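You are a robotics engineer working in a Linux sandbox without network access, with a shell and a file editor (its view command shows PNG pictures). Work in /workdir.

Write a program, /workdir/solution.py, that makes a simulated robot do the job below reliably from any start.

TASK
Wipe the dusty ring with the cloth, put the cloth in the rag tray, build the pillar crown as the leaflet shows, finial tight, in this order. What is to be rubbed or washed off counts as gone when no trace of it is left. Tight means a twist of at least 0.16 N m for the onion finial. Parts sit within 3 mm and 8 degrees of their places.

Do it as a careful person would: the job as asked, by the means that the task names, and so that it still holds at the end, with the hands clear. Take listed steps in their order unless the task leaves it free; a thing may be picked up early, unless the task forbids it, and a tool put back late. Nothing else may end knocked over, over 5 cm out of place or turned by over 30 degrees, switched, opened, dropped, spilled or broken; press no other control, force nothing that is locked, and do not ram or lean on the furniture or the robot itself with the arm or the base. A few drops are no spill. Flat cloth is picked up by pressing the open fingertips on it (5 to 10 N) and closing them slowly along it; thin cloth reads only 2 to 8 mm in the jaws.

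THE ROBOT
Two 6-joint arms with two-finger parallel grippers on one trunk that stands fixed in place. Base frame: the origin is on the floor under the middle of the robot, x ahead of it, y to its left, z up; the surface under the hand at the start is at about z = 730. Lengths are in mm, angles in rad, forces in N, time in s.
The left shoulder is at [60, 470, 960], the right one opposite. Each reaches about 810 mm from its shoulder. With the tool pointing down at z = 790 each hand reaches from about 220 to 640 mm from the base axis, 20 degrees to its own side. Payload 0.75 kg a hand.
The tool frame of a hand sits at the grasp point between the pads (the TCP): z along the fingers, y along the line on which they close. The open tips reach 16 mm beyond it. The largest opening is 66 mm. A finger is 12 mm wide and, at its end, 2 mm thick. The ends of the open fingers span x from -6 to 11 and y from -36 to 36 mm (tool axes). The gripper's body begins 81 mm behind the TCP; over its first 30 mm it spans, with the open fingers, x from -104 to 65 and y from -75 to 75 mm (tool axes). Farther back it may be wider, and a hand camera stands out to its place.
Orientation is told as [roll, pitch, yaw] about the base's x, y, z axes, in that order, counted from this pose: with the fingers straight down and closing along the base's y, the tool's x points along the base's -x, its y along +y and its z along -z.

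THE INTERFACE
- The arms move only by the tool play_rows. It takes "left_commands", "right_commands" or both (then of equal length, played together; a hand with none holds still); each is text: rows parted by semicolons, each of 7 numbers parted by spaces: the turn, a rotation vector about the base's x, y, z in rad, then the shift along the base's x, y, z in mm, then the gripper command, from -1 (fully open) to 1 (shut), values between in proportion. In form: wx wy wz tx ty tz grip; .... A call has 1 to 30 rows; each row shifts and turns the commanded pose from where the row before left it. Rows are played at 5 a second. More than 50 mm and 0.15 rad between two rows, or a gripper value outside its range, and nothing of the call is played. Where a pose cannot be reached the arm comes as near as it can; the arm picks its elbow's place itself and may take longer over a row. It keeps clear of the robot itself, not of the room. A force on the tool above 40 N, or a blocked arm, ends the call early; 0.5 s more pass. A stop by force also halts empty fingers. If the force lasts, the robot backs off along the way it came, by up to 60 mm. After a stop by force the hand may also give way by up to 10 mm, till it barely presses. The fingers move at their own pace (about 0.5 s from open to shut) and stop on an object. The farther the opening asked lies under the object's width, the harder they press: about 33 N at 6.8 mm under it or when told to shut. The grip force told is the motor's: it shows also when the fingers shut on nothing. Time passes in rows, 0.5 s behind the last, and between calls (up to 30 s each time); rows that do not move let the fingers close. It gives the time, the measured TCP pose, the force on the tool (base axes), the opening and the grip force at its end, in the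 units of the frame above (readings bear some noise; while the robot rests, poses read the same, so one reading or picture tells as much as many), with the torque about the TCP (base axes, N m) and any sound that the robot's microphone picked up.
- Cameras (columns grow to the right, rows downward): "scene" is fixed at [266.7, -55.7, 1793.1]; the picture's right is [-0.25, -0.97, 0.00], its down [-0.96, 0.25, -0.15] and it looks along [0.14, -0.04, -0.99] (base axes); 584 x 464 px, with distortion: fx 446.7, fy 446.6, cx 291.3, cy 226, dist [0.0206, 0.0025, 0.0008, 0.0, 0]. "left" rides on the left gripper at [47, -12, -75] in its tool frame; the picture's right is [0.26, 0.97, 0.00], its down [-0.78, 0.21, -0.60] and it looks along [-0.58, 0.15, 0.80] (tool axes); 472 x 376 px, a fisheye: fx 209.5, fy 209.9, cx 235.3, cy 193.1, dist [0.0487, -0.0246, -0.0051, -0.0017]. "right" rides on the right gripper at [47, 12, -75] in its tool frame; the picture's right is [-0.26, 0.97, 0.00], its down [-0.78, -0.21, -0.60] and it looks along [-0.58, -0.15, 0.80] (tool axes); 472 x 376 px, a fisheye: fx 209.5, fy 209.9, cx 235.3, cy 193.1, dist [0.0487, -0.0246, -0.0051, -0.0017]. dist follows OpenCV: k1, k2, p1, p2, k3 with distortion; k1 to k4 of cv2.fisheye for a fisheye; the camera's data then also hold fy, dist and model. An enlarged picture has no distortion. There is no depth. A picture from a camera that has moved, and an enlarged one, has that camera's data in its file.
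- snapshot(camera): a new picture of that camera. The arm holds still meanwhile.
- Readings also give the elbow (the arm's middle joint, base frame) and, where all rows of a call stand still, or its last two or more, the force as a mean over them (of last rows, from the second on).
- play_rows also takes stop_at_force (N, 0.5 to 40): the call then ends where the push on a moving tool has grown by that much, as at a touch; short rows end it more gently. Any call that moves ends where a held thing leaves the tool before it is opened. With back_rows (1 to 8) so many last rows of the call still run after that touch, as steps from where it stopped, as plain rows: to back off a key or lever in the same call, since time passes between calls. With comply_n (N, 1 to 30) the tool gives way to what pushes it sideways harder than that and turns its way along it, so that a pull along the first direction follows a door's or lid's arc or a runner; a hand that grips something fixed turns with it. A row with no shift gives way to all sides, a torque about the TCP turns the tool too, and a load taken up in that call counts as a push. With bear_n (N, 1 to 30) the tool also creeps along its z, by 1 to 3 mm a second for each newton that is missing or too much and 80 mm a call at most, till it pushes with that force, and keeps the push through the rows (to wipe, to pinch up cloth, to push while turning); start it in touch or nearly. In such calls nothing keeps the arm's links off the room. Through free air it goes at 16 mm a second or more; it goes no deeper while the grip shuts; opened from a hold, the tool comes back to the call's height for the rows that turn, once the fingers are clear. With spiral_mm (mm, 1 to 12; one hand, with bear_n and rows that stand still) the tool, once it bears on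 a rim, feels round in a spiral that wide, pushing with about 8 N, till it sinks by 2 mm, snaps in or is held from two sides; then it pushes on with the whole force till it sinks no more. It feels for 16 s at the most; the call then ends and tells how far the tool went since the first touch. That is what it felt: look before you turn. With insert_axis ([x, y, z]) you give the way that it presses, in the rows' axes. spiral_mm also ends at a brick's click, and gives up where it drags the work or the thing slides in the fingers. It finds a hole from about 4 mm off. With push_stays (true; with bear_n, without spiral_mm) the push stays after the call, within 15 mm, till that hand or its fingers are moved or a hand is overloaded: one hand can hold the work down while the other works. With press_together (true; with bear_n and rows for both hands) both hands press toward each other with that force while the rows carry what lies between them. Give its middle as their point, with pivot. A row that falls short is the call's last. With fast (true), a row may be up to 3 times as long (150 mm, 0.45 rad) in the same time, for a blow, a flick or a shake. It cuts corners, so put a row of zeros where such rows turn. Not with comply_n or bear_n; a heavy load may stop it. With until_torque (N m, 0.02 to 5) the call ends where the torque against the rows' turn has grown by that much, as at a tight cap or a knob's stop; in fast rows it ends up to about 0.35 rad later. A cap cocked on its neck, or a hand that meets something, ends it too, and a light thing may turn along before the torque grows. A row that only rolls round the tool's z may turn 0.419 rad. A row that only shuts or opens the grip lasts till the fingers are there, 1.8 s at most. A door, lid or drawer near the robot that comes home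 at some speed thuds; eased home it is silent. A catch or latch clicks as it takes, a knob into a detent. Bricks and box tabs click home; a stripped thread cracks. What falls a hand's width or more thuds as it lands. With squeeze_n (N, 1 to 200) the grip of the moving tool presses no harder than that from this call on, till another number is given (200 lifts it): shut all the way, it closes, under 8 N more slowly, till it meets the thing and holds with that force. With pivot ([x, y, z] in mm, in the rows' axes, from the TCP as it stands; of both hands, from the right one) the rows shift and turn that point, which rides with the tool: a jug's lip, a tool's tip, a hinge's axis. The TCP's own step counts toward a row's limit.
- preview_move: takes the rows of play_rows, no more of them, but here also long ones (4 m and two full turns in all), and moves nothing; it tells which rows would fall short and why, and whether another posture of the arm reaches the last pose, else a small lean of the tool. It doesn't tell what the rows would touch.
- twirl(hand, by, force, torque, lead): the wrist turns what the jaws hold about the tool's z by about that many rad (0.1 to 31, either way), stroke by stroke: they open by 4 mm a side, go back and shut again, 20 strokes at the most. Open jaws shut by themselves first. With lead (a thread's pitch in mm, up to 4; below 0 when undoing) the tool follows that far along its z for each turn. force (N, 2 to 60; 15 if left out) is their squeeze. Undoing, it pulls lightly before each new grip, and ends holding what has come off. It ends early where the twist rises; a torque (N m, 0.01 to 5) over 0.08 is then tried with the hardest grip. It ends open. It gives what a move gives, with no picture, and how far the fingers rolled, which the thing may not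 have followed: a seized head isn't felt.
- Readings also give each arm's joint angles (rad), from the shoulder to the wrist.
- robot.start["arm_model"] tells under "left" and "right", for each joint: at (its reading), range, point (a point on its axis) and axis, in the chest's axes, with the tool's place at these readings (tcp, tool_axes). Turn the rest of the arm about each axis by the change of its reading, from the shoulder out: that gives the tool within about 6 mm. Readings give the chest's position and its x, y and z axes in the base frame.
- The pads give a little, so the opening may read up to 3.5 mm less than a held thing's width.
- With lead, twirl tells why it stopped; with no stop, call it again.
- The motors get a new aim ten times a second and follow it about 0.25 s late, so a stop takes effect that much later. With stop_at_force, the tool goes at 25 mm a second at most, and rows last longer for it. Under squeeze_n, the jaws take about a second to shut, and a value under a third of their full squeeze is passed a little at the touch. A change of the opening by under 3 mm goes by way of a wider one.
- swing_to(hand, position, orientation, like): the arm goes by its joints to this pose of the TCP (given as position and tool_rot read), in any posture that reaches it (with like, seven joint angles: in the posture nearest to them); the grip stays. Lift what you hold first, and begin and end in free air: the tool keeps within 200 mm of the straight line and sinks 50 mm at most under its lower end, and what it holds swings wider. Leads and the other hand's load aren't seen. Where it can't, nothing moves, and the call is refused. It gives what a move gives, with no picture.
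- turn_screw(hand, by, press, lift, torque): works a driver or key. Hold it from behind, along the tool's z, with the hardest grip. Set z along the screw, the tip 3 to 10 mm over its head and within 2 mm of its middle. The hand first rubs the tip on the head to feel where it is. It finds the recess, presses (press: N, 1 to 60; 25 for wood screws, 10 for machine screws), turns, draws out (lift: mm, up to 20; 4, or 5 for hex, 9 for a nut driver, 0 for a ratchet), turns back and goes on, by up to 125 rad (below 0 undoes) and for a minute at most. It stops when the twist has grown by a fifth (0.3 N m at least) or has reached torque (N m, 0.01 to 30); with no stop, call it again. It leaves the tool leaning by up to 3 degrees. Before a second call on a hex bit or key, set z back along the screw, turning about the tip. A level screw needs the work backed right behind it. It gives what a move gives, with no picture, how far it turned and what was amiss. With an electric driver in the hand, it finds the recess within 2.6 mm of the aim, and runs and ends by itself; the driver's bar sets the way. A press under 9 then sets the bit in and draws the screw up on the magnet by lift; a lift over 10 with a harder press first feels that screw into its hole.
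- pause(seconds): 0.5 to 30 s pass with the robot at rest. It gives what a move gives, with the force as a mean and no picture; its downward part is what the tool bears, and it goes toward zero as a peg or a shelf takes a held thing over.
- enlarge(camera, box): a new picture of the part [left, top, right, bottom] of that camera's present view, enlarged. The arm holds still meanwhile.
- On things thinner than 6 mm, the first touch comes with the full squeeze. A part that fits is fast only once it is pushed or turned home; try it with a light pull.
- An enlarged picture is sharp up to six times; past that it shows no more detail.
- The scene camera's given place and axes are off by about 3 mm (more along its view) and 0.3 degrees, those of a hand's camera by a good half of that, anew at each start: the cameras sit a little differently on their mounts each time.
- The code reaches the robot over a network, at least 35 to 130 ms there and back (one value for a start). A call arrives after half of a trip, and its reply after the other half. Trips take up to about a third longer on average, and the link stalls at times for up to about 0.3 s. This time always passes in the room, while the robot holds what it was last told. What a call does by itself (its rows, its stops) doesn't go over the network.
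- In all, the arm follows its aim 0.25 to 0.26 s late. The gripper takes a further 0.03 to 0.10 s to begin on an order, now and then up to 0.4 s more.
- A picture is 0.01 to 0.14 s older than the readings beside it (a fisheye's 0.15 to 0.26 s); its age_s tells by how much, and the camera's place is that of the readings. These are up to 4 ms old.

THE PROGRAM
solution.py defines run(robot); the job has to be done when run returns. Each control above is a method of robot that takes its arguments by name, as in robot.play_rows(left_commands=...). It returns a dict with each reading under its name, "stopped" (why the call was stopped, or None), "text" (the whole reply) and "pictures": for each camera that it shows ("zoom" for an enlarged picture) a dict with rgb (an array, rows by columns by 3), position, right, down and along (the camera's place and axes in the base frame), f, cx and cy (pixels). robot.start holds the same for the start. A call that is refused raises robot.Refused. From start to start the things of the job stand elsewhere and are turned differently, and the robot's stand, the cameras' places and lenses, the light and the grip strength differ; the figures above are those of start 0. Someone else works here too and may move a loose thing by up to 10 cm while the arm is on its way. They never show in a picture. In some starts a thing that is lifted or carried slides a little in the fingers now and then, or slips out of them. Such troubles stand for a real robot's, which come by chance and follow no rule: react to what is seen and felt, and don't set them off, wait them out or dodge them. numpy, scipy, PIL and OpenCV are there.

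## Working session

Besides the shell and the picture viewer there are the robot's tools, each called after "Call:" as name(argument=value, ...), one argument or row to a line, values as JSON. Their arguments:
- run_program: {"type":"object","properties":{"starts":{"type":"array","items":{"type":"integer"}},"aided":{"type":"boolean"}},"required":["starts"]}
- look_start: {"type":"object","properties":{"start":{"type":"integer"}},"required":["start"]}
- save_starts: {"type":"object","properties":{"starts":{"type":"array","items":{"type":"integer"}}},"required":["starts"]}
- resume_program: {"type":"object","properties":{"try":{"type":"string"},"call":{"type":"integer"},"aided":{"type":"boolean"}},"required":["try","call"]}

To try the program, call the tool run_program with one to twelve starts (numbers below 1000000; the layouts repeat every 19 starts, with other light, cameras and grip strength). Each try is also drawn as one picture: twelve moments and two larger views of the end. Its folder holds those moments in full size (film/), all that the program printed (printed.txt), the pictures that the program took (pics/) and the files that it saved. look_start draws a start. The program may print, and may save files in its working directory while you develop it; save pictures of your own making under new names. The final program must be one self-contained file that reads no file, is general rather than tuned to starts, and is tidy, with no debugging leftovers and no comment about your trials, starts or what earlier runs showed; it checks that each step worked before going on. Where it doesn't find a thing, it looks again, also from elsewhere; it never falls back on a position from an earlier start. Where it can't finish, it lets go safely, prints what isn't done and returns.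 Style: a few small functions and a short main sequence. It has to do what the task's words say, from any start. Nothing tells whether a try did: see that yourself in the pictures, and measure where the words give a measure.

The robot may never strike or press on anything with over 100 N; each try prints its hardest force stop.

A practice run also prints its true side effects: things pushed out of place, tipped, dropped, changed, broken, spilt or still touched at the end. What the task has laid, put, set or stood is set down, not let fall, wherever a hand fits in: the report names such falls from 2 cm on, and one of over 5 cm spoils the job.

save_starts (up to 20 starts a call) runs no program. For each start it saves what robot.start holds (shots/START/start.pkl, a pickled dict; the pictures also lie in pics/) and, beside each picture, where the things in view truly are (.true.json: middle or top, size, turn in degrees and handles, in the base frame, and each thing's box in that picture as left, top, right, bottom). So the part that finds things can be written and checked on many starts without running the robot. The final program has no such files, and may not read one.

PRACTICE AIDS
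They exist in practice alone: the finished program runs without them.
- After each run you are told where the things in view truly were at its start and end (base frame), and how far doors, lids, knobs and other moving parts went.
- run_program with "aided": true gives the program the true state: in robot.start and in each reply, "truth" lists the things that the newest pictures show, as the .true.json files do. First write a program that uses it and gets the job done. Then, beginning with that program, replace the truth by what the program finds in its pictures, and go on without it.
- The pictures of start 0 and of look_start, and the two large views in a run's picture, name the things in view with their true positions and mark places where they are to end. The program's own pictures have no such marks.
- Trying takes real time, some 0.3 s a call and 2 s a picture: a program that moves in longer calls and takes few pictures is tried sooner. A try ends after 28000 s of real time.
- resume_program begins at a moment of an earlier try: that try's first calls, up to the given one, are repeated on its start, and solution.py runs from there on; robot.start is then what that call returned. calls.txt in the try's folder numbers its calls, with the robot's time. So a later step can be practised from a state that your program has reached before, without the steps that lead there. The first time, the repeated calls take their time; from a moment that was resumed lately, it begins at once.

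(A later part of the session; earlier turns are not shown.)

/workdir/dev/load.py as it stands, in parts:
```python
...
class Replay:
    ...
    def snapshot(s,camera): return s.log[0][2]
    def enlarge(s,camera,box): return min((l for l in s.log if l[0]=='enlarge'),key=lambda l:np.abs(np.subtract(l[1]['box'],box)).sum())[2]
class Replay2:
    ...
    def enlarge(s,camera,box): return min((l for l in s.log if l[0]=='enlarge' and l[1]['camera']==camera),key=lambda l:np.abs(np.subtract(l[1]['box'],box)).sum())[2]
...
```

```bash
cd /workdir; cat > solution.py <<'E'
def run(robot):
    z='0 0 0 0 0 0 1'
    r=robot.play_rows(left_commands='0 0 0 0 0 8 1;0 0 0 0 0 4 1;'+z); print(r['left_position'],r['left_wrist_force'],r['t'])
    r=robot.play_rows(left_commands=';'.join([z]*5),bear_n=6,spiral_mm=4,insert_axis=[0,0,-1]); print(r['text'][:600])
    robot.snapshot(camera='left')
    robot.enlarge(camera='left',box=[150,60,330,240])
E
```

```text
(no output)
```

Call:
resume_program(
  try="runs/025_start190",
  call=130,
  aided=true,
)

```text
start 190: the program ran to its end; ended at 224 s after 4 calls; force stops 0; side effects: crown vase is still touched; picture: runs/027_start190/film.png
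truly, at the start (base frame, mm): cloth middle [552.0, -411.0, 741.0]; dusty ring middle [403.0, 56.0, 754.0], turned -9.0 degrees; rag tray top [383.0, -180.0, 746.0], turned -90.0 degrees; pillar plate middle [568.0, 40.0, 816.0], turned -23.0 degrees; brass band middle [362.0, -63.0, 750.0], turned -113.0 degrees; ribbed globe middle [467.0, 287.0, 764.0], turned -10.0 degrees; brass band middle [330.0, 9.0, 750.0], turned 115.0 degrees; bright ring middle [565.0, 178.0, 754.0], turned 52.0 degrees; onion finial middle [582.0, -251.0, 775.0], turned 90.0 degrees; rag tray middle [383.0, -180.0, 754.0], turned -90.0 degrees; green job board middle [463.0, 10.0, 736.0], turned -90.0 degrees
truly, at the end (base frame, mm): cloth middle [552.0, -411.0, 741.0]; dusty ring middle [569.0, 39.0, 766.0], turned 81.0 degrees; rag tray top [383.0, -180.0, 746.0], turned -90.0 degrees; pillar plate middle [569.0, 40.0, 816.0], turned -23.0 degrees; brass band middle [569.0, 39.0, 786.0], turned -82.0 degrees; ribbed globe middle [569.0, 40.0, 826.0], turned 62.0 degrees; brass band middle [330.0, 9.0, 750.0], turned 115.0 degrees; bright ring middle [565.0, 178.0, 754.0], turned 52.0 degrees; onion finial middle [582.0, -251.0, 775.0], turned 90.0 degrees; green job board middle [463.0, 10.0, 736.0], turned -90.0 degrees; leaflet middle [816.0, 2.0, 863.0], turned -100.0 degrees; rag tray middle [383.0, -180.0, 754.0], turned -90.0 degrees
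[554.4, 32.2, 897.9] [-8.2, 4.9, -2.2] 211.2
t: 223.8
left_position: [553.2, 31.0, 827.0]
left_tool_rot: [0.148, -0.796, -1.208]
left_wrist_force: [-1.2, 0.7, 4.5]
left_mean force: [0.07, -0.32, 4.7]
left_ft_torque: [0.19, 0.28, -0.25]
left_width: 52.4
left_finger_force: 23.9
left_joint angles: [0.653, 0.841, 0.0, 1.253, 0.757, 0.367, -1.115]
left_elbow: [266.0, 309.0, 1113.3]
right_position: [264.7, -646.9, 1026.2]
right_tool_rot: [-0.005, -0.057, -0.7]
right_wrist_force: [-0.7, -0.8, -0.7]
right_mean force: [0.56, -0.52, -0.03]
right_ft_torque: [0.02, -0.01, -0.01]
right_width: 0.0
right_finger_force: 19.0
right_joint angles: [-0.709,
```

```bash
cd /workdir && ls -la . src dev runs | head -120
```

```text
.:
total 40
drwxr-xr-x  8 agent agent 4096 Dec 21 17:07 .
drwxr-xr-x 22 root  root  4096 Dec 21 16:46 ..
drwxr-xr-x  2 agent agent 4096 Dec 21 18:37 dev
drwxr-xr-x  2 agent agent 4096 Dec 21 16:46 pics
drwxr-xr-x 62 agent agent 4096 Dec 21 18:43 runs
drwxr-xr-x 81 agent agent 4096 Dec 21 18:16 shots
-rw-r--r--  1 agent agent  371 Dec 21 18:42 solution.py
drwxr-xr-x  2 agent agent 4096 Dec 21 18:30 src
drwxr-xr-x  3 agent agent 4096 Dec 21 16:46 start0

dev:
total 116
drwxr-xr-x 2 agent agent 4096 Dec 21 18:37 .
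drwxr-xr-x 8 agent agent 4096 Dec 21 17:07 ..
-rw-r--r-- 1 agent agent 1959 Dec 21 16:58 cal1.py
-rw-r--r-- 1 agent agent 2022 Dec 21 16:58 cal2.py
-rw-r--r-- 1 agent agent  592 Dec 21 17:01 cal3.py
-rw-r--r-- 1 agent agent 1460 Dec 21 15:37 e1.py
-rw-r--r-- 1 agent agent 1666 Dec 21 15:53 e2.py
-rw-r--r-- 1 agent agent 1001 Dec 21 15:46 e3.py
-rw-r--r-- 1 agent agent  471 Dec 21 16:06 e4.py
-rw-r--r-- 1 agent agent  672 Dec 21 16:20 e5.py
-rw-r--r-- 1 agent agent  676 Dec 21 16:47 e6.py
-rw-r--r-- 1 agent agent 1842 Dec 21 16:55 e7.py
-rw-r--r-- 1 agent agent 3308 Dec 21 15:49 fit0.py
-rw-r--r-- 1 agent agent 3030 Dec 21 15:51 fit1.py
-rw-r--r-- 1 agent agent 2805 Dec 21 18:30 harness.py
-rw-r--r-- 1 agent agent 4526 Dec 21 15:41 lib0.py
-rw-r--r-- 1 agent agent 2101 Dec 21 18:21 load.py
-rwxr-xr-x 1 agent agent   68 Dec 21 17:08 mk.sh
-rw-r--r-- 1 agent agent  633 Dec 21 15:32 mont.py
-rw-r--r-- 1 agent agent  683 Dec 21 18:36 ov.py
-rwxr-xr-x 1 agent agent   44 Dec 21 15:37 run.sh
-rw-r--r-- 1 agent agent  608 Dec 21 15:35 sheet.py
-rw-r--r-- 1 agent agent 1845 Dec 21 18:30 truebench.py
-rw-r--r-- 1 agent agent 1582 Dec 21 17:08 z1.py
-rw-r--r-- 1 agent agent 1854 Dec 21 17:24 z2.py
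-rw-r--r-- 1 agent agent  591 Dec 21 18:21 z3.py
-rw-r--r-- 1 agent agent  176 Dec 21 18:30 z4.py
-rw-r--r-- 1 agent agent 1334 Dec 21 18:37 z5.py

runs:
total 248
drwxr-xr-x 62 agent agent 4096 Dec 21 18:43 .
drwxr-xr-x  8 agent agent 4096 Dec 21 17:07 ..
drwxr-xr-x  2 agent agent 4096 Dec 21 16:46 002_start2
drwxr-xr-x  2 agent agent 4096 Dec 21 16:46 003_start2
drwxr-xr-x  2 agent agent 4096 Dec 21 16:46 004_start2
drwxr-xr-x  2 agent agent 4096 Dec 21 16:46 005_start3
drwxr-xr-x  2 agent agent 4096 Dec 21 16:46 006_start14
drwxr-xr-x  2 agent agent 4096 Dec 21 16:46 007_start7
drwxr-xr-x  2 agent agent 4096 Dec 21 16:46 008_start11
drwxr-xr-x  2 agent agent 4096 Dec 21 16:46 009_start11
drwxr-xr-x  2 agent agent 4096 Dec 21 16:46 010_start11
drwxr-xr-x  2 agent agent 4096 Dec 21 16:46 011_start11
drwxr-xr-x  2 agent agent 4096 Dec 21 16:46 012_start21
drwxr-xr-x  2 agent agent 4096 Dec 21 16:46 012_start22
drwxr-xr-x  2 agent agent 4096 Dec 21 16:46 012_start24
drwxr-xr-x  2 agent agent 4096 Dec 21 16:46 012_start25
drwxr-xr-x  2 agent agent 4096 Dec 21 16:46 012_start26
drwxr-xr-x  2 agent agent 4096 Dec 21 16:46 012_start34
drwxr-xr-x  2 agent agent 4096 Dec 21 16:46 013_start14
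drwxr-xr-x  2 agent agent 4096 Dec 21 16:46 014_start0
drwxr-xr-x  4 agent agent 4096 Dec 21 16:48 015_start0
drwxr-xr-x  4 agent agent 4096 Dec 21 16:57 016_start23
drwxr-xr-x  4 agent agent 4096 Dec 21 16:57 016_start4
drwxr-xr-x  4 agent agent 4096 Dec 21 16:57 016_start42
drwxr-xr-x  4 agent agent 4096 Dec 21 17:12 017_start100
drwxr-xr-x  4 agent agent 4096 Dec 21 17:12 017_start101
drwxr-xr-x  4 agent agent 4096 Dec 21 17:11 017_start102
drwxr-xr-x  4 agent agent 4096 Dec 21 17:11 017_start104
drwxr-xr-x  4 agent agent 4096 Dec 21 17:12 017_start105
drwxr-xr-x  4 agent agent 4096 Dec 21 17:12 017_start109
drwxr-xr-x  4 agent agent 4096 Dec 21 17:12 017_start110
drwxr-xr-x  4 agent agent 4096 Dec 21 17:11 017_start111
drwxr-xr-x  4 agent agent 4096 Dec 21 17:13 017_start95
drwxr-xr-x  4 agent agent 4096 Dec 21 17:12 017_start96
drwxr-xr-x  4 agent agent 4096 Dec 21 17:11 017_start97
drwxr-xr-x  4 agent agent 4096 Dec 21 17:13 017_start98
drwxr-xr-x  4 agent agent 4096 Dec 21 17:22 018_start4
drwxr-xr-x  4 agent agent 4096 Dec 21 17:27 019_start4
drwxr-xr-x  4 agent agent 4096 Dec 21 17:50 020_start190
drwxr-xr-x  4 agent agent 4096 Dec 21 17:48 020_start191
drwxr-xr-x  4 agent agent 4096 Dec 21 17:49 020_start192
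drwxr-xr-x  4 agent agent 4096 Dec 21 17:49 020_start193
drwxr-xr-x  4 agent agent 4096 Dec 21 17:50 020_start194
drwxr-xr-x  4 agent agent 4096 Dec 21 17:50 020_start195
drwxr-xr-x  4 agent agent 4096 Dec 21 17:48 020_start196
drwxr-xr-x  4 agent agent 4096 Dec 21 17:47 020_start197
drwxr-xr-x  4 agent agent 4096 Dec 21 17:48 020_start198
drwxr-xr-x  4 agent agent 4096 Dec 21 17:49 020_start205
drwxr-xr-x  4 agent agent 4096 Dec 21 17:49 020_start206
drwxr-xr-x  4 agent agent 4096 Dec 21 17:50 020_start208
drwxr-xr-x  4 agent agent 4096 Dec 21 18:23 024_start190
drwxr-xr-x  4 agent agent 4096 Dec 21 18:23 024_start192
drwxr-xr-x  4 agent agent 4096 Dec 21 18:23 024_start193
drwxr-xr-x  4 agent agent 4096 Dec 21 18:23 024_start197
drwxr-xr-x  4 agent agent 4096 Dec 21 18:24 024_start205
drwxr-xr-x  4 agent agent 4096 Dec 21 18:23 024_start320
drwxr-xr-x  4 agent agent 4096 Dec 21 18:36 025_start190
drwxr-xr-x  4 agent agent 4096 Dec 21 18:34 025_start192
drwxr-xr-x  4 agent agent 4096 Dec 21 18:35 025_start194
drwxr-xr-x  4 agent agent 4096 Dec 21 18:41 026_start190
drwxr-xr-x  4 agent agent 4096 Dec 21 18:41 026_start194
drwxr-xr-x  4 agent agent 4096 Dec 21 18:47 027_start190

src:
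total 72
drwxr-xr-x 2 agent agent  4096 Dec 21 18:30 .
drwxr-xr-x 8 agent agent  4096 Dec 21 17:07 ..
-rw-r--r-- 1 agent agent  2005 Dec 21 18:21 a_base.py
-rw-r--r-- 1 agent agent  7662 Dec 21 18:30 b_arm.py
-rw-r--r-- 1 agent agent  7103 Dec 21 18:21 c_view.py
-rw-r--r-- 1 agent agent  6223 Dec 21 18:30 d_solid.py
-rw-r--r-- 1 agent agent 13039 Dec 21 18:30 e_survey.py
-rw-r--r-- 1 agent agent  4712 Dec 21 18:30 f_plan.py
-rw-r--r-- 1 agent agent  4693 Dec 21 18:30 g_handle.py
```

```bash
cd /workdir && cat src/a_base.py src/b_arm.py
```

```text
"""Wipe the dusty ring, lay the cloth in the tray and build the pillar crown.

The left hand builds. The right hand wipes and passes on what the left cannot reach.
Lengths are in mm; poses are (position, rotation matrix) in the base frame.
"""
from collections import namedtuple

import cv2
import numpy as np
from scipy.ndimage import map_coordinates
from scipy.optimize import linear_sum_assignment
from scipy.spatial.transform import Rotation

EX, EY, UP = np.eye(3)
TABLE, BOARD = 730.0, 742.0
BOARD_SIZE, TRAY_SIZE, PLATE_SIZE = (560, 400), (160, 160), (120, 120)


class Trouble(Exception):
    """A step did not work."""


# ---------------------------------------------------------------- geometry

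def turn(vector):
    return cv2.Rodrigues(np.array(vector, float))[0]


def turn_of(matrix):
    return Rotation.from_matrix(matrix).as_rotvec()


def norm(v):
    return np.linalg.norm(v, axis=-1)


def unit(v):
    return v / (norm(v)[..., None] + 1e-12)


def level(p, z=0.0):
    return np.array([p[0], p[1], z])


def heading(degrees):
    return np.array([np.cos(np.radians(degrees)), np.sin(np.radians(degrees)), 0])


def angle(a, b):
    return np.degrees(np.arccos(np.clip(unit(a) @ unit(b), -1, 1)))


def align(a, b):
    """The shortest rotation that takes direction a to direction b."""
    return turn(unit(np.cross(a, b)) * np.radians(angle(a, b)))


def tool(azimuth, tilt, roll=0):
    """Fingers leaning by tilt toward azimuth (degrees); at roll 0 the camera is below them."""
    a, t, r = np.radians([azimuth, tilt, roll])
    return turn(UP * a) @ turn(-EY * t) @ np.diag([-1.0, 1, -1]) @ turn(UP * r)


def compose(a, b):
    return a[0] + a[1] @ b[0], a[1] @ b[1]


def place_points(pose, points):
    return pose[0] + points @ pose[1].T


def invert(a):
    return -a[0] @ a[1], a[1].T


def corners(centre, size, yaw):
    signs = np.array([[1, 1, 0], [-1, 1, 0], [-1, -1, 0], [1, -1, 0]])
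    return centre + (signs * [size[0] / 2, size[1] / 2, 0]) @ turn(UP * yaw).T


# ---------------------------------------------------------------- arms

UPPER_ARM, FOREARM, HAND, ELBOW_BEND = 305.9, 300.0, 199.7, 0.1974
FLANGE = np.array([[0, 0, 1.0], [0, 1, 0], [-1, 0, 0]])
WIDE_OPEN = 66.0
PINCH = np.array([3.5, 0, 10])  # the point between the pads, in tool axes, where a part is held
FINGER = np.array([(-1.3, 16), (8.6, 16), (21, -38), (30, -50), (22, -73), (-22, -73), (-28, -53)])


def cuboid(*spans):
    """Points at most 25 mm apart that fill a box."""
    return np.stack(np.meshgrid(*[np.linspace(a, b, int((b - a) / 25) + 2) for a, b in spans]), -1).reshape(-1, 3)


PALM = [cuboid((-37, 32), (-77, 77), (-113, -73)), cuboid((-118, -66), (-25, 25), (-142, -93)),
        cuboid((42, 66), (-25, 25), (-97, -73)), cuboid((-42, 30), (-30, 30), (-235, -113))]


def fingers(opening):
    """Points on the edges of both fingers, in tool axes."""
    x, z = np.linspace(FINGER, np.roll(FINGER, -1, 0), 6, endpoint=False).reshape(-1, 2).T
    half = np.r_[np.c_[x, opening / 2 + 0.13 * (16 - z), z], np.c_[x, opening / 2 + 2 + 0.39 * (16 - z), z]]
    return [half, half * [1, -1, 1]]


class Arm:
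    """One arm: kinematics, calibration, and motion that allows for droop and friction."""

    def __init__(self, robot, side):
        self.robot, self.side = robot, side
        self.sign = 1 if side == 'left' else -1
        self.shoulder = np.array([60.0, 470.0 * self.sign, 960.0])
        self.errors = np.zeros(16)  # joint offsets, shoulder shift, camera shift, camera turn, hand length
        self.lean = np.zeros(6)     # the way each joint last moved
        self.opening = WIDE_OPEN
        self.read(robot.start)
        self.lens = robot.start['pictures'][side]
        p, R = self.forward(self.q)
        self.mount = R.T @ (self.lens['position'] - p), R.T @ axes_of(self.lens)

    def read(self, reply):
        self.q = np.delete(reply[self.side + '_joint angles'], 2)
        self.width = reply[self.side + '_width']
        self.force = np.array(reply[self.side + '_wrist_force'])
        return reply

    def forward(self, q):
        m = -self.sign
        waist = turn(UP * m * q[0])
        elbow = self.shoulder + waist @ turn(EY * (q[1] + ELBOW_BEND)) @ UP * UPPER_ARM
        fore = waist @ turn(EY * (q[1] + q[2] - np.pi / 2))
        hand = fore @ turn(EX * m * q[3]) @ turn(EY * q[4]) @ turn(EX * m * q[5])
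        return elbow + fore[:, 0] * FOREARM + hand[:, 0] * HAND, hand @ FLANGE

    def pose(self, q=None, errors=None):
        """Where the tool truly is when the joints read q."""
        e = self.errors if errors is None else errors
        p, R = self.forward((self.q if q is None else q) + e[:6])
        return p + e[6:9] + R[:, 2] * e[15], R

    def camera(self, q=None, errors=None):
        e = self.errors if errors is None else errors
        p, R = self.pose(q, e)
        return p + R @ (self.mount[0] + e[9:12]), R @ turn(e[12:15]) @ self.mount[1]

    def solve(self, p, R):
        """Joint readings that bring the tool to a pose, or None out of reach."""
        d = p - self.errors[6:9] - R[:, 2] * (HAND + self.errors[15]) - self.shoulder
        span, m = norm(d), -self.sign
        if not 150 < span < UPPER_ARM + FOREARM - 2:
            return None
        azimuth, rise = np.arctan2(d[1], d[0]), np.arcsin(d[2] / span)
        a = np.arccos((UPPER_ARM ** 2 + span ** 2 - FOREARM ** 2) / (2 * UPPER_ARM * span))
        b = np.arccos((FOREARM ** 2 + span ** 2 - UPPER_ARM ** 2) / (2 * FOREARM * span))
        lift = np.pi / 2 - rise - a - ELBOW_BEND
        M = (turn(UP * azimuth) @ turn(EY * (b - rise))).T @ R @ FLANGE.T
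        wrist = m * np.arctan2(M[1, 0], -M[2, 0]), np.arccos(np.clip(M[0, 0], -1, 1)), m * np.arctan2(M[0, 1], M[0, 2])
        return np.array([m * azimuth, lift, b - rise + np.pi / 2 - lift, *wrist]) - self.errors[:6]

    def lead(self, q, lean):
        """How far the command must lie beyond q to outweigh droop and friction."""
        load = 5.7 * np.sin(q[1] + ELBOW_BEND) + 3.9 * np.sin(q[1] + q[2])
        droop = np.array([0, -3.45 * load, -4.4, 0, 0, 0])
        friction = np.array([2.0, 9.5 + 1.1 * abs(load), 8.0, 2.5, 3.5, 2.5])
        return (droop + friction * lean) / 1000

    def rows(self, path):
        """Command rows that take the joints through path."""
        rows, last = [], self.q
        p0, R0 = self.forward(last + self.lead(last, self.lean))
        for q in path:
            moving = np.abs(q - last) > 4e-4
            self.lean = np.where(moving, np.sign(q - last), self.lean)
            last = np.where(moving, q, last)
            p1, R1 = self.forward(q + self.lead(q, self.lean))
            step = np.r_[turn_of(R1 @ R0.T), p1 - p0]
            parts = int(max(norm(step[:3]) / 0.148, norm(step[3:]) / 49)) + 1
            rows += [step / parts] * parts
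            p0, R0 = p1, R1
        return rows

    def play(self, rows, **options):
        grip = 1 - 2 * self.opening / WIDE_OPEN
        for first in range(0, len(rows), 30):
            text = ';'.join(' '.join('%.5f' % v for v in (*row, grip)) for row in rows[first:first + 30])
            reply = self.read(self.robot.play_rows(**{self.side + '_commands': text}, **options))
            if reply['stopped']:
                self.lean[:] = 0
                break
        return reply

    def follow(self, path, **options):
        reply = self.play(self.rows(path), **options)
        if reply['stopped'] and not options:
            raise Trouble(reply['stopped'])
        return reply

    def joint_path(self, start, goal, step=1):
        fine = [self.forward(q) for q in np.linspace(start, goal, 7)]
        steps = [max(norm(b[0] - a[0]) / 40, norm(turn_of(b[1] @ a[1].T)) / 0.13) for a, b in zip(fine, fine[1:])]
        count = int(max(6 * max(steps), np.abs(goal - start).max() / 0.17) / step) + 1
        return list(np.linspace(start, goal, count + 1)[1:])

    def line(self, start, goal, step):
        """Joint path along a straight line between two poses, or None where it has no way."""
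        shift, spin = goal[0] - start[0], turn_of(goal[1] @ start[1].T)
        count = int(max(norm(shift) / step, norm(spin) * 250 / step)) + 1
        path = [self.solve(start[0] + shift * t, turn(spin * t) @ start[1]) for t in np.linspace(0, 1, count + 1)[1:]]
        return None if any(q is None for q in path) else path

    def swing(self, goal):
        self.follow(self.joint_path(self.q, goal) + [goal])

    def move(self, p, R=None, step=20, within=None):
        """Go straight to a pose; with within, correct until the tool rests that near to it."""
        R = self.pose()[1] if R is None else R
        path = self.line(self.pose(), (p, R), step)
        if path is None:
            raise Trouble('the %s hand cannot reach %s' % (self.side, np.round(p)))
        self.follow(path)
        for _ in range(4 if within else 0):
            if norm(self.pose()[0] - p) < within:
                break
            self.follow(path[-1:])

    def grip(self, opening, **options):
        self.opening = opening
        self.play([np.zeros(6)] * 2, **options)

    def look(self):
        return View(self.robot.snapshot(camera=self.side)['pictures'][self.side], self.camera(), self.side)

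    def body(self, q, hand):
        """Points on the hand, given in tool axes, and under the forearm."""
        p, R = self.pose(q)
        elbow = self.shoulder + turn(-UP * self.sign * q[0]) @ turn(EY * (q[1] + ELBOW_BEND)) @ UP * UPPER_ARM
        forearm = np.linspace(p - R[:, 2] * HAND, elbow, 11)[:6, None] + grid(22, 44, EX, EY) - UP * 35
        return np.vstack([place_points((p, R), hand), forearm.reshape(-1, 3)])
```

```bash
cd /workdir && cat src/c_view.py src/d_solid.py
```

```text
# ---------------------------------------------------------------- pictures

def axes_of(picture):
    return np.array([picture['right'], picture['down'], picture['along']]).T


def sample(image, u):
    """Image values at pixel positions u[..., 2]."""
    flat = u.reshape(-1, 2).T[::-1]
    layers = image.reshape(*image.shape[:2], -1).transpose(2, 0, 1)
    return np.stack([map_coordinates(a, flat, order=1, mode='nearest') for a in layers], -1).reshape(*u.shape[:-1], -1)


def grain_of(image):
    """The direction of the local edge as (cos, sin) of twice its normal's angle, shrunk where it is faint."""
    gx, gy = (cv2.Sobel(image, cv2.CV_32F, *d, scale=1 / 8) for d in ((1, 0), (0, 1)))
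    parts = np.stack([(gx * gx - gy * gy).sum(2), (2 * gx * gy).sum(2), (gx * gx + gy * gy).sum(2)], -1)
    parts = cv2.GaussianBlur(parts, (0, 0), 0.7)
    return parts[..., :2] / (parts[..., 2:] + 0.03)


class View:
    """A picture with the pose and the lens of its camera."""

    def __init__(self, picture, pose=None, camera='scene'):
        self.camera, self.covers = camera, []
        self.rgb = np.asarray(picture['rgb'], np.float32)
        self.eye, self.axes = pose or (np.array(picture['position']), axes_of(picture))
        self.focal = np.array([picture['f'], picture.get('fy') or picture['f']])
        self.middle = np.array([picture['cx'], picture['cy']])
        self.fisheye = picture.get('model') == 'fisheye'
        self.k = np.zeros(4) if picture.get('dist') is None else picture['dist']
        self.size = np.array(self.rgb.shape[1::-1])
        self.smooth = cv2.GaussianBlur(self.rgb, (0, 0), 0.8)
        self.green = (self.smooth[..., 1] - self.smooth[..., 0]) / (self.smooth.sum(2) + 40)
        self.grain = grain_of(np.sqrt(self.smooth + 4))
        self.clear = np.zeros(self.rgb.shape[:2], np.uint8)
        self.clear[3:-3, 3:-3] = 1
        if self.fisheye:
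            rows, columns = np.indices(self.clear.shape)
            self.clear[np.hypot(columns - self.middle[0], rows - self.middle[1]) > 1.07 * self.focal[0]] = 0

    def project(self, points, pose=None):
        eye, axes = pose or (self.eye, self.axes)
        d = (points - eye) @ axes
        off, k = norm(d[..., :2]) + 1e-9, self.k
        if self.fisheye:
            t = np.minimum(np.arctan2(off, d[..., 2]), 1.35)
            radius = t * (1 + t ** 2 * (k[0] + t ** 2 * (k[1] + t ** 2 * (k[2] + t ** 2 * k[3]))))
        else:
            t = off / np.maximum(d[..., 2], 1)
            radius = t * (1 + t ** 2 * (k[0] + t ** 2 * k[1]))
        return d[..., :2] * (radius / off)[..., None] * self.focal + self.middle

    def shows(self, u):
        at = np.clip(np.rint(u), 0, self.size - 1).astype(int)
        return self.clear[at[..., 1], at[..., 0]] > 0

    def hide(self, points, margin=0):
        """Leave out what a convex body through these points covers."""
        hull = cv2.convexHull(np.rint(np.clip(self.project(points), -9999, 9999)).astype(np.int32))
        cv2.fillConvexPoly(self.clear, hull, 0)
        cv2.polylines(self.clear, [hull], True, 0, 2 * margin + 1)
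        self.covers.append(points)

    def enlarge(self, robot, place, radius):
        """A new, closer view of what lies within radius of a place."""
        u = self.project(place + grid(radius, radius, EX, EY))
        box = np.r_[np.maximum(u.min(0), 0), np.minimum(u.max(0), self.size - 1)]
        picture = robot.enlarge(camera=self.camera, box=[int(v) for v in box])['pictures']['zoom']
        view = View(picture, (self.eye, self.axes), self.camera)
        for points in self.covers:
            view.hide(points, 3)
        return view

    def exposure(self):
        """How bright the board looks."""
        green = self.smooth[self.green > 0.015]
        return np.median(green.sum(-1)) if len(green) > 100 else 300.0

    def board_edges(self, lines):
        """Strength of the step from wood to green along search lines."""
        colour, green = sample(self.smooth, lines), sample(self.green, lines)[..., 0]
        tint = colour[..., 1] - colour[..., 0]
        woody = (green < -0.015) & (colour[..., 2] > 0.42 * colour[..., 0])
        near = np.ones((1, 9), np.uint8)
        both = cv2.dilate(np.uint8(woody), near) & cv2.dilate(np.uint8(green > 0.015), near)
        return np.maximum(tint[:, 2:] - tint[:, :-2], 0) * both[:, 1:-1] / 6

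    def any_edges(self, lines):
        """Strength of any change of colour along search lines."""
        colour = np.sqrt(sample(self.smooth, lines) + 4)
        return norm(colour[:, 2:] - colour[:, :-2]) / 0.5


def match(views, outline, pixels, spread, reaches, edges=View.any_edges):
    """Fit parameters, expected at zero within spread, so that model curves lie on the pictures' edges.

    outline(x, view) gives points and tangents; pixels(x, view, points) projects them.
    Returns the parameters and the share of the visible points that lie on an edge.
    """
    spread = np.array(spread, float)
    x = np.zeros(len(spread))
    for reach in reaches:
        found = [nearest_edges(view, *outline(x, view), pixels, x, spread, reach, edges) for view in views]
        J, gap, weight = (np.concatenate(part) for part in zip(*found))
        step = np.zeros(len(x))
        for scale in (reach / 1.5, reach / 3, reach / 5, reach / 5):
            w = weight / (1 + ((gap - J @ step) / max(scale, 0.4)) ** 2) / max(scale, 1) ** 2
            step = np.linalg.solve(J.T * w @ J + np.eye(len(x)), J.T * w @ gap - x / spread)
        x = x + step * spread
    return x, weight @ (np.abs(gap - J @ step) < 1) / (len(gap) + 10)


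def nearest_edges(view, points, tangents, pixels, x, spread, reach, edges):
    """For each visible point: how it moves with x, the way to the best edge across it, and a weight."""
    u = pixels(x, view, points)
    seen = view.shows(u)
    points, tangents, u = points[seen], tangents[seen], u[seen]
    if not len(u):
        return np.zeros((0, len(x))), np.zeros(0), np.zeros(0)
    across = unit(pixels(x, view, points + 0.1 * tangents) - u)[:, ::-1] * [1, -1]
    offsets = np.arange(-reach - 1, reach + 1.1, 0.5)
    lines = u[:, None] + offsets[:, None] * across[:, None]
    offsets, strength = offsets[1:-1], edges(view, lines) * view.shows(lines[:, 1:-1])
    before, here, after = strength[:, :-2], strength[:, 1:-1], strength[:, 2:]
    peaks = np.sqrt(here) * (here >= before) * (here > after) * np.exp(-0.7 * (offsets[1:-1] / reach) ** 2)
    best = np.arange(len(u)), peaks.argmax(1)
    fine = (after - before)[best] / (4 * (2 * here - before - after)[best] + 1e-6)
    J = [((pixels(x + d, view, points) - u) * across).sum(1) * 100 for d in np.diag(spread) / 100]
    return np.array(J).T, offsets[1:-1][best[1]] + np.clip(fine, -0.3, 0.3), np.minimum(here[best], 1) * (peaks[best] > 0)


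def polygon(points, count):
    """Points and tangents along the sides of a closed polygon."""
    sides = np.roll(points, -1, 0) - points
    along = points[:, None] + np.linspace(0.04, 0.96, count)[:, None] * sides[:, None]
    return along.reshape(-1, 3), np.repeat(unit(sides), count, 0)


# ---------------------------------------------------------------- turned parts

Sighting = namedtuple('Sighting', 'score quality pose')


class Solid:
    """A turned body, given by its half section as (radius, height) corners, counter-clockwise."""

    def __init__(self, section):
        self.section = np.array(section, float)
        self.radius, self.height = self.section.max(0)
        filled = np.zeros((int(self.height * 4) + 9, int(self.radius * 4) + 9), np.uint8)
        cv2.fillPoly(filled, [np.rint(self.section * 4 + [0, 4]).astype(np.int32)], 1)
        self.inside = cv2.erode(filled, np.ones((5, 5), np.uint8))
        self.hull = np.array([heading(a) * self.radius + UP * z for a in range(0, 360, 30) for z in (0, self.height)])
        self.bore = min(z for r, z in section if r < 13.5)  # the height at which its hole begins

    def upside_down(self):
        return Solid((self.section * [1, -1] + [0, self.height])[::-1])

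    def outline(self, eye):
        """Points and tangents of the rims and the silhouette seen from eye, in the body's own axes."""
        start, side = self.section, np.roll(self.section, -1, 0) - self.section
        normal = unit(side)[:, ::-1] * [1, -1]
        # A face at the angle a from the eye's side looks toward the eye where swing * cos(a) + bias > 0.
        swing = normal[:, 0] * norm(eye[:2])
        bias = normal[:, 1] * eye[2] - (normal * start).sum(1)
        curves = []
        for i, (r, z) in enumerate(start):
            a = np.linspace(-np.pi, np.pi, int(r * 2.2), endpoint=False)
            if normal[i] @ normal[i - 1] > 0.5:
                a = a[(swing[i] * np.cos(a) + bias[i]) * (swing[i - 1] * np.cos(a) + bias[i - 1]) < 0]
            curves += [(r, z, b, 0, 0, 1) for b in a]
            if abs(bias[i]) < abs(swing[i]) and r + side[i, 0] / 2 > 1:
                a, count = np.arccos(-bias[i] / swing[i]), int(norm(side[i]) / 2.5 + 0.7)
                curves += [(*(start[i] + side[i] * (k + 0.5) / count), b, *unit(side[i]), 0)
                           for k in range(count) for b in (a, -a)]
        r, z, a, dr, dz, da = np.array(curves).T
        c, s = np.cos(a + np.arctan2(eye[1], eye[0])), np.sin(a + np.arctan2(eye[1], eye[0]))
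        points, tangents = np.c_[r * c, r * s, z], np.c_[dr * c - da * s, dr * s + da * c, dz]
        rays = points[:, None] + np.geomspace(1.5, 70, 30)[:, None] * unit(eye - points)[:, None]
        cell = np.clip(np.stack([rays[..., 2] + 1, norm(rays[..., :2])], -1) * 4, 0, np.array(self.inside.shape) - 1)
        seen = ~self.inside[cell[..., 0].astype(int), cell[..., 1].astype(int)].any(1)
        return points[seen], tangents[seen]


def arc(radius, height, first, last, count):
    a = np.radians(np.linspace(first, last, count))
    return list(zip(radius * np.cos(a), height + radius * np.sin(a)))


def stepped_ring(a, b, c):
    return Solid([(a - 1.7, 0), (a, 0), (a, 12), (b, 12), (b, 18), (c, 18), (c, 24), (13, 24), (13, 22), (c - 1.7, 22),
                  (c - 1.7, 16), (b - 1.7, 16), (b - 1.7, 10), (a - 1.7, 10)])


def pillar_above(height):
    """The bare length of the pillar, with its stud; heights count from the board."""
    return Solid([(0, height), (12.3, height), (12.3, 134), (10.8, 135.8), (3.5, 135.8), (3.5, 149), (0, 149)])


WIDE_RING, NARROW_RING = stepped_ring(30, 25.8, 21.3), stepped_ring(25, 22.7, 20.1)
FLIPPED_RING = NARROW_RING.upside_down()
BAND = Solid([(13.3, 0), (17, 0), (18.2, 2.7), (17, 5.3), (18.2, 8), (17, 10.7), (18.2, 13.3), (17, 16), (13.3, 16)])
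GLOBE = Solid([(13.2, 0), *arc(27.1, 22, -54.3, -9, 5), (28.2, 22), *arc(27.1, 22, 9, 54.3, 5), (13.2, 44)])
FINIAL = Solid([(0, 0), (26.8, 0), (26.8, 3.5), (14.2, 3.5), (14.2, 13), *arc(21.1, 31.5, -54, 54, 9),
                (7, 53.5), (3.8, 60), (1.8, 67), (0, 67)])


def evidence(view, points, tangents, shifts):
    """For each shift of the curves: their length on the picture's edges, less a toll on the rest, and their length in sight."""
    u = view.project(points)
    t = unit(view.project(points + 0.1 * tangents) - u)
    rays = unit(points - view.eye) * norm(points.mean(0) - view.eye)
    weight = 1 / np.exp(-(norm(rays[:, None] - rays) / 2.8) ** 2).sum(1)
    at = view.project(points + shifts[:, None])
    seen = view.shows(at)
    at = np.clip(np.rint(at), 0, view.size - 1).astype(int)
    grain = view.grain[at[..., 1], at[..., 0]]
    agree = grain[..., 0] * (t[:, 1] ** 2 - t[:, 0] ** 2) - grain[..., 1] * 2 * t[:, 0] * t[:, 1]
    return ((agree - 0.3) * seen) @ weight, seen @ weight


def grid(reach, step, *directions):
    ticks = np.arange(-reach, reach + 0.01, step)
    return np.stack(np.meshgrid(*[ticks] * len(directions)), -1).reshape(-1, len(directions)) @ np.array(directions)


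def posed_outline(solid, pose, eye):
    p, R = pose
    points, tangents = solid.outline((eye - p) @ R)
    return p + points @ R.T, tangents @ R.T


def refine(view, solid, pose, spread, frame, reaches=(4, 3, 2, 2)):
    """Fit a solid's pose; spread holds the expected shifts and turns along the axes of frame."""
    def moved(x):
        return pose[0] + frame @ x[:3], turn(frame @ x[3:]) @ pose[1]

    def outline(x, view):
        p, R = moved(x)
        return solid.outline((view.eye - p) @ R)

    def pixels(x, view, points):
        p, R = moved(x)
        return view.project(p + points @ R.T)

    pose = moved(match([view], outline, pixels, spread, reaches)[0])
    score, length = evidence(view, *posed_outline(solid, pose, view.eye), np.zeros((1, 3)))
    return Sighting(score[0], score[0] / (length[0] + 5), pose)


def locate(view, solid, guesses, shifts, spread, frame=np.eye(3), tries=3):
    """Search round the guessed poses, refine the best places and return the best Sighting."""
    found = []
    for p, R in guesses:
        scores = evidence(view, *posed_outline(solid, (p, R), view.eye), shifts)[0]
        for _ in range(tries):
            best = shifts[scores.argmax()]
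            found.append((scores.max(), (p + best, R)))
            scores[norm(shifts - best) < 3] = -np.inf
    found.sort(key=lambda f: -f[0])
    return max((refine(view, solid, pose, spread, frame) for _, pose in found[:tries]), key=lambda f: f.score)
```

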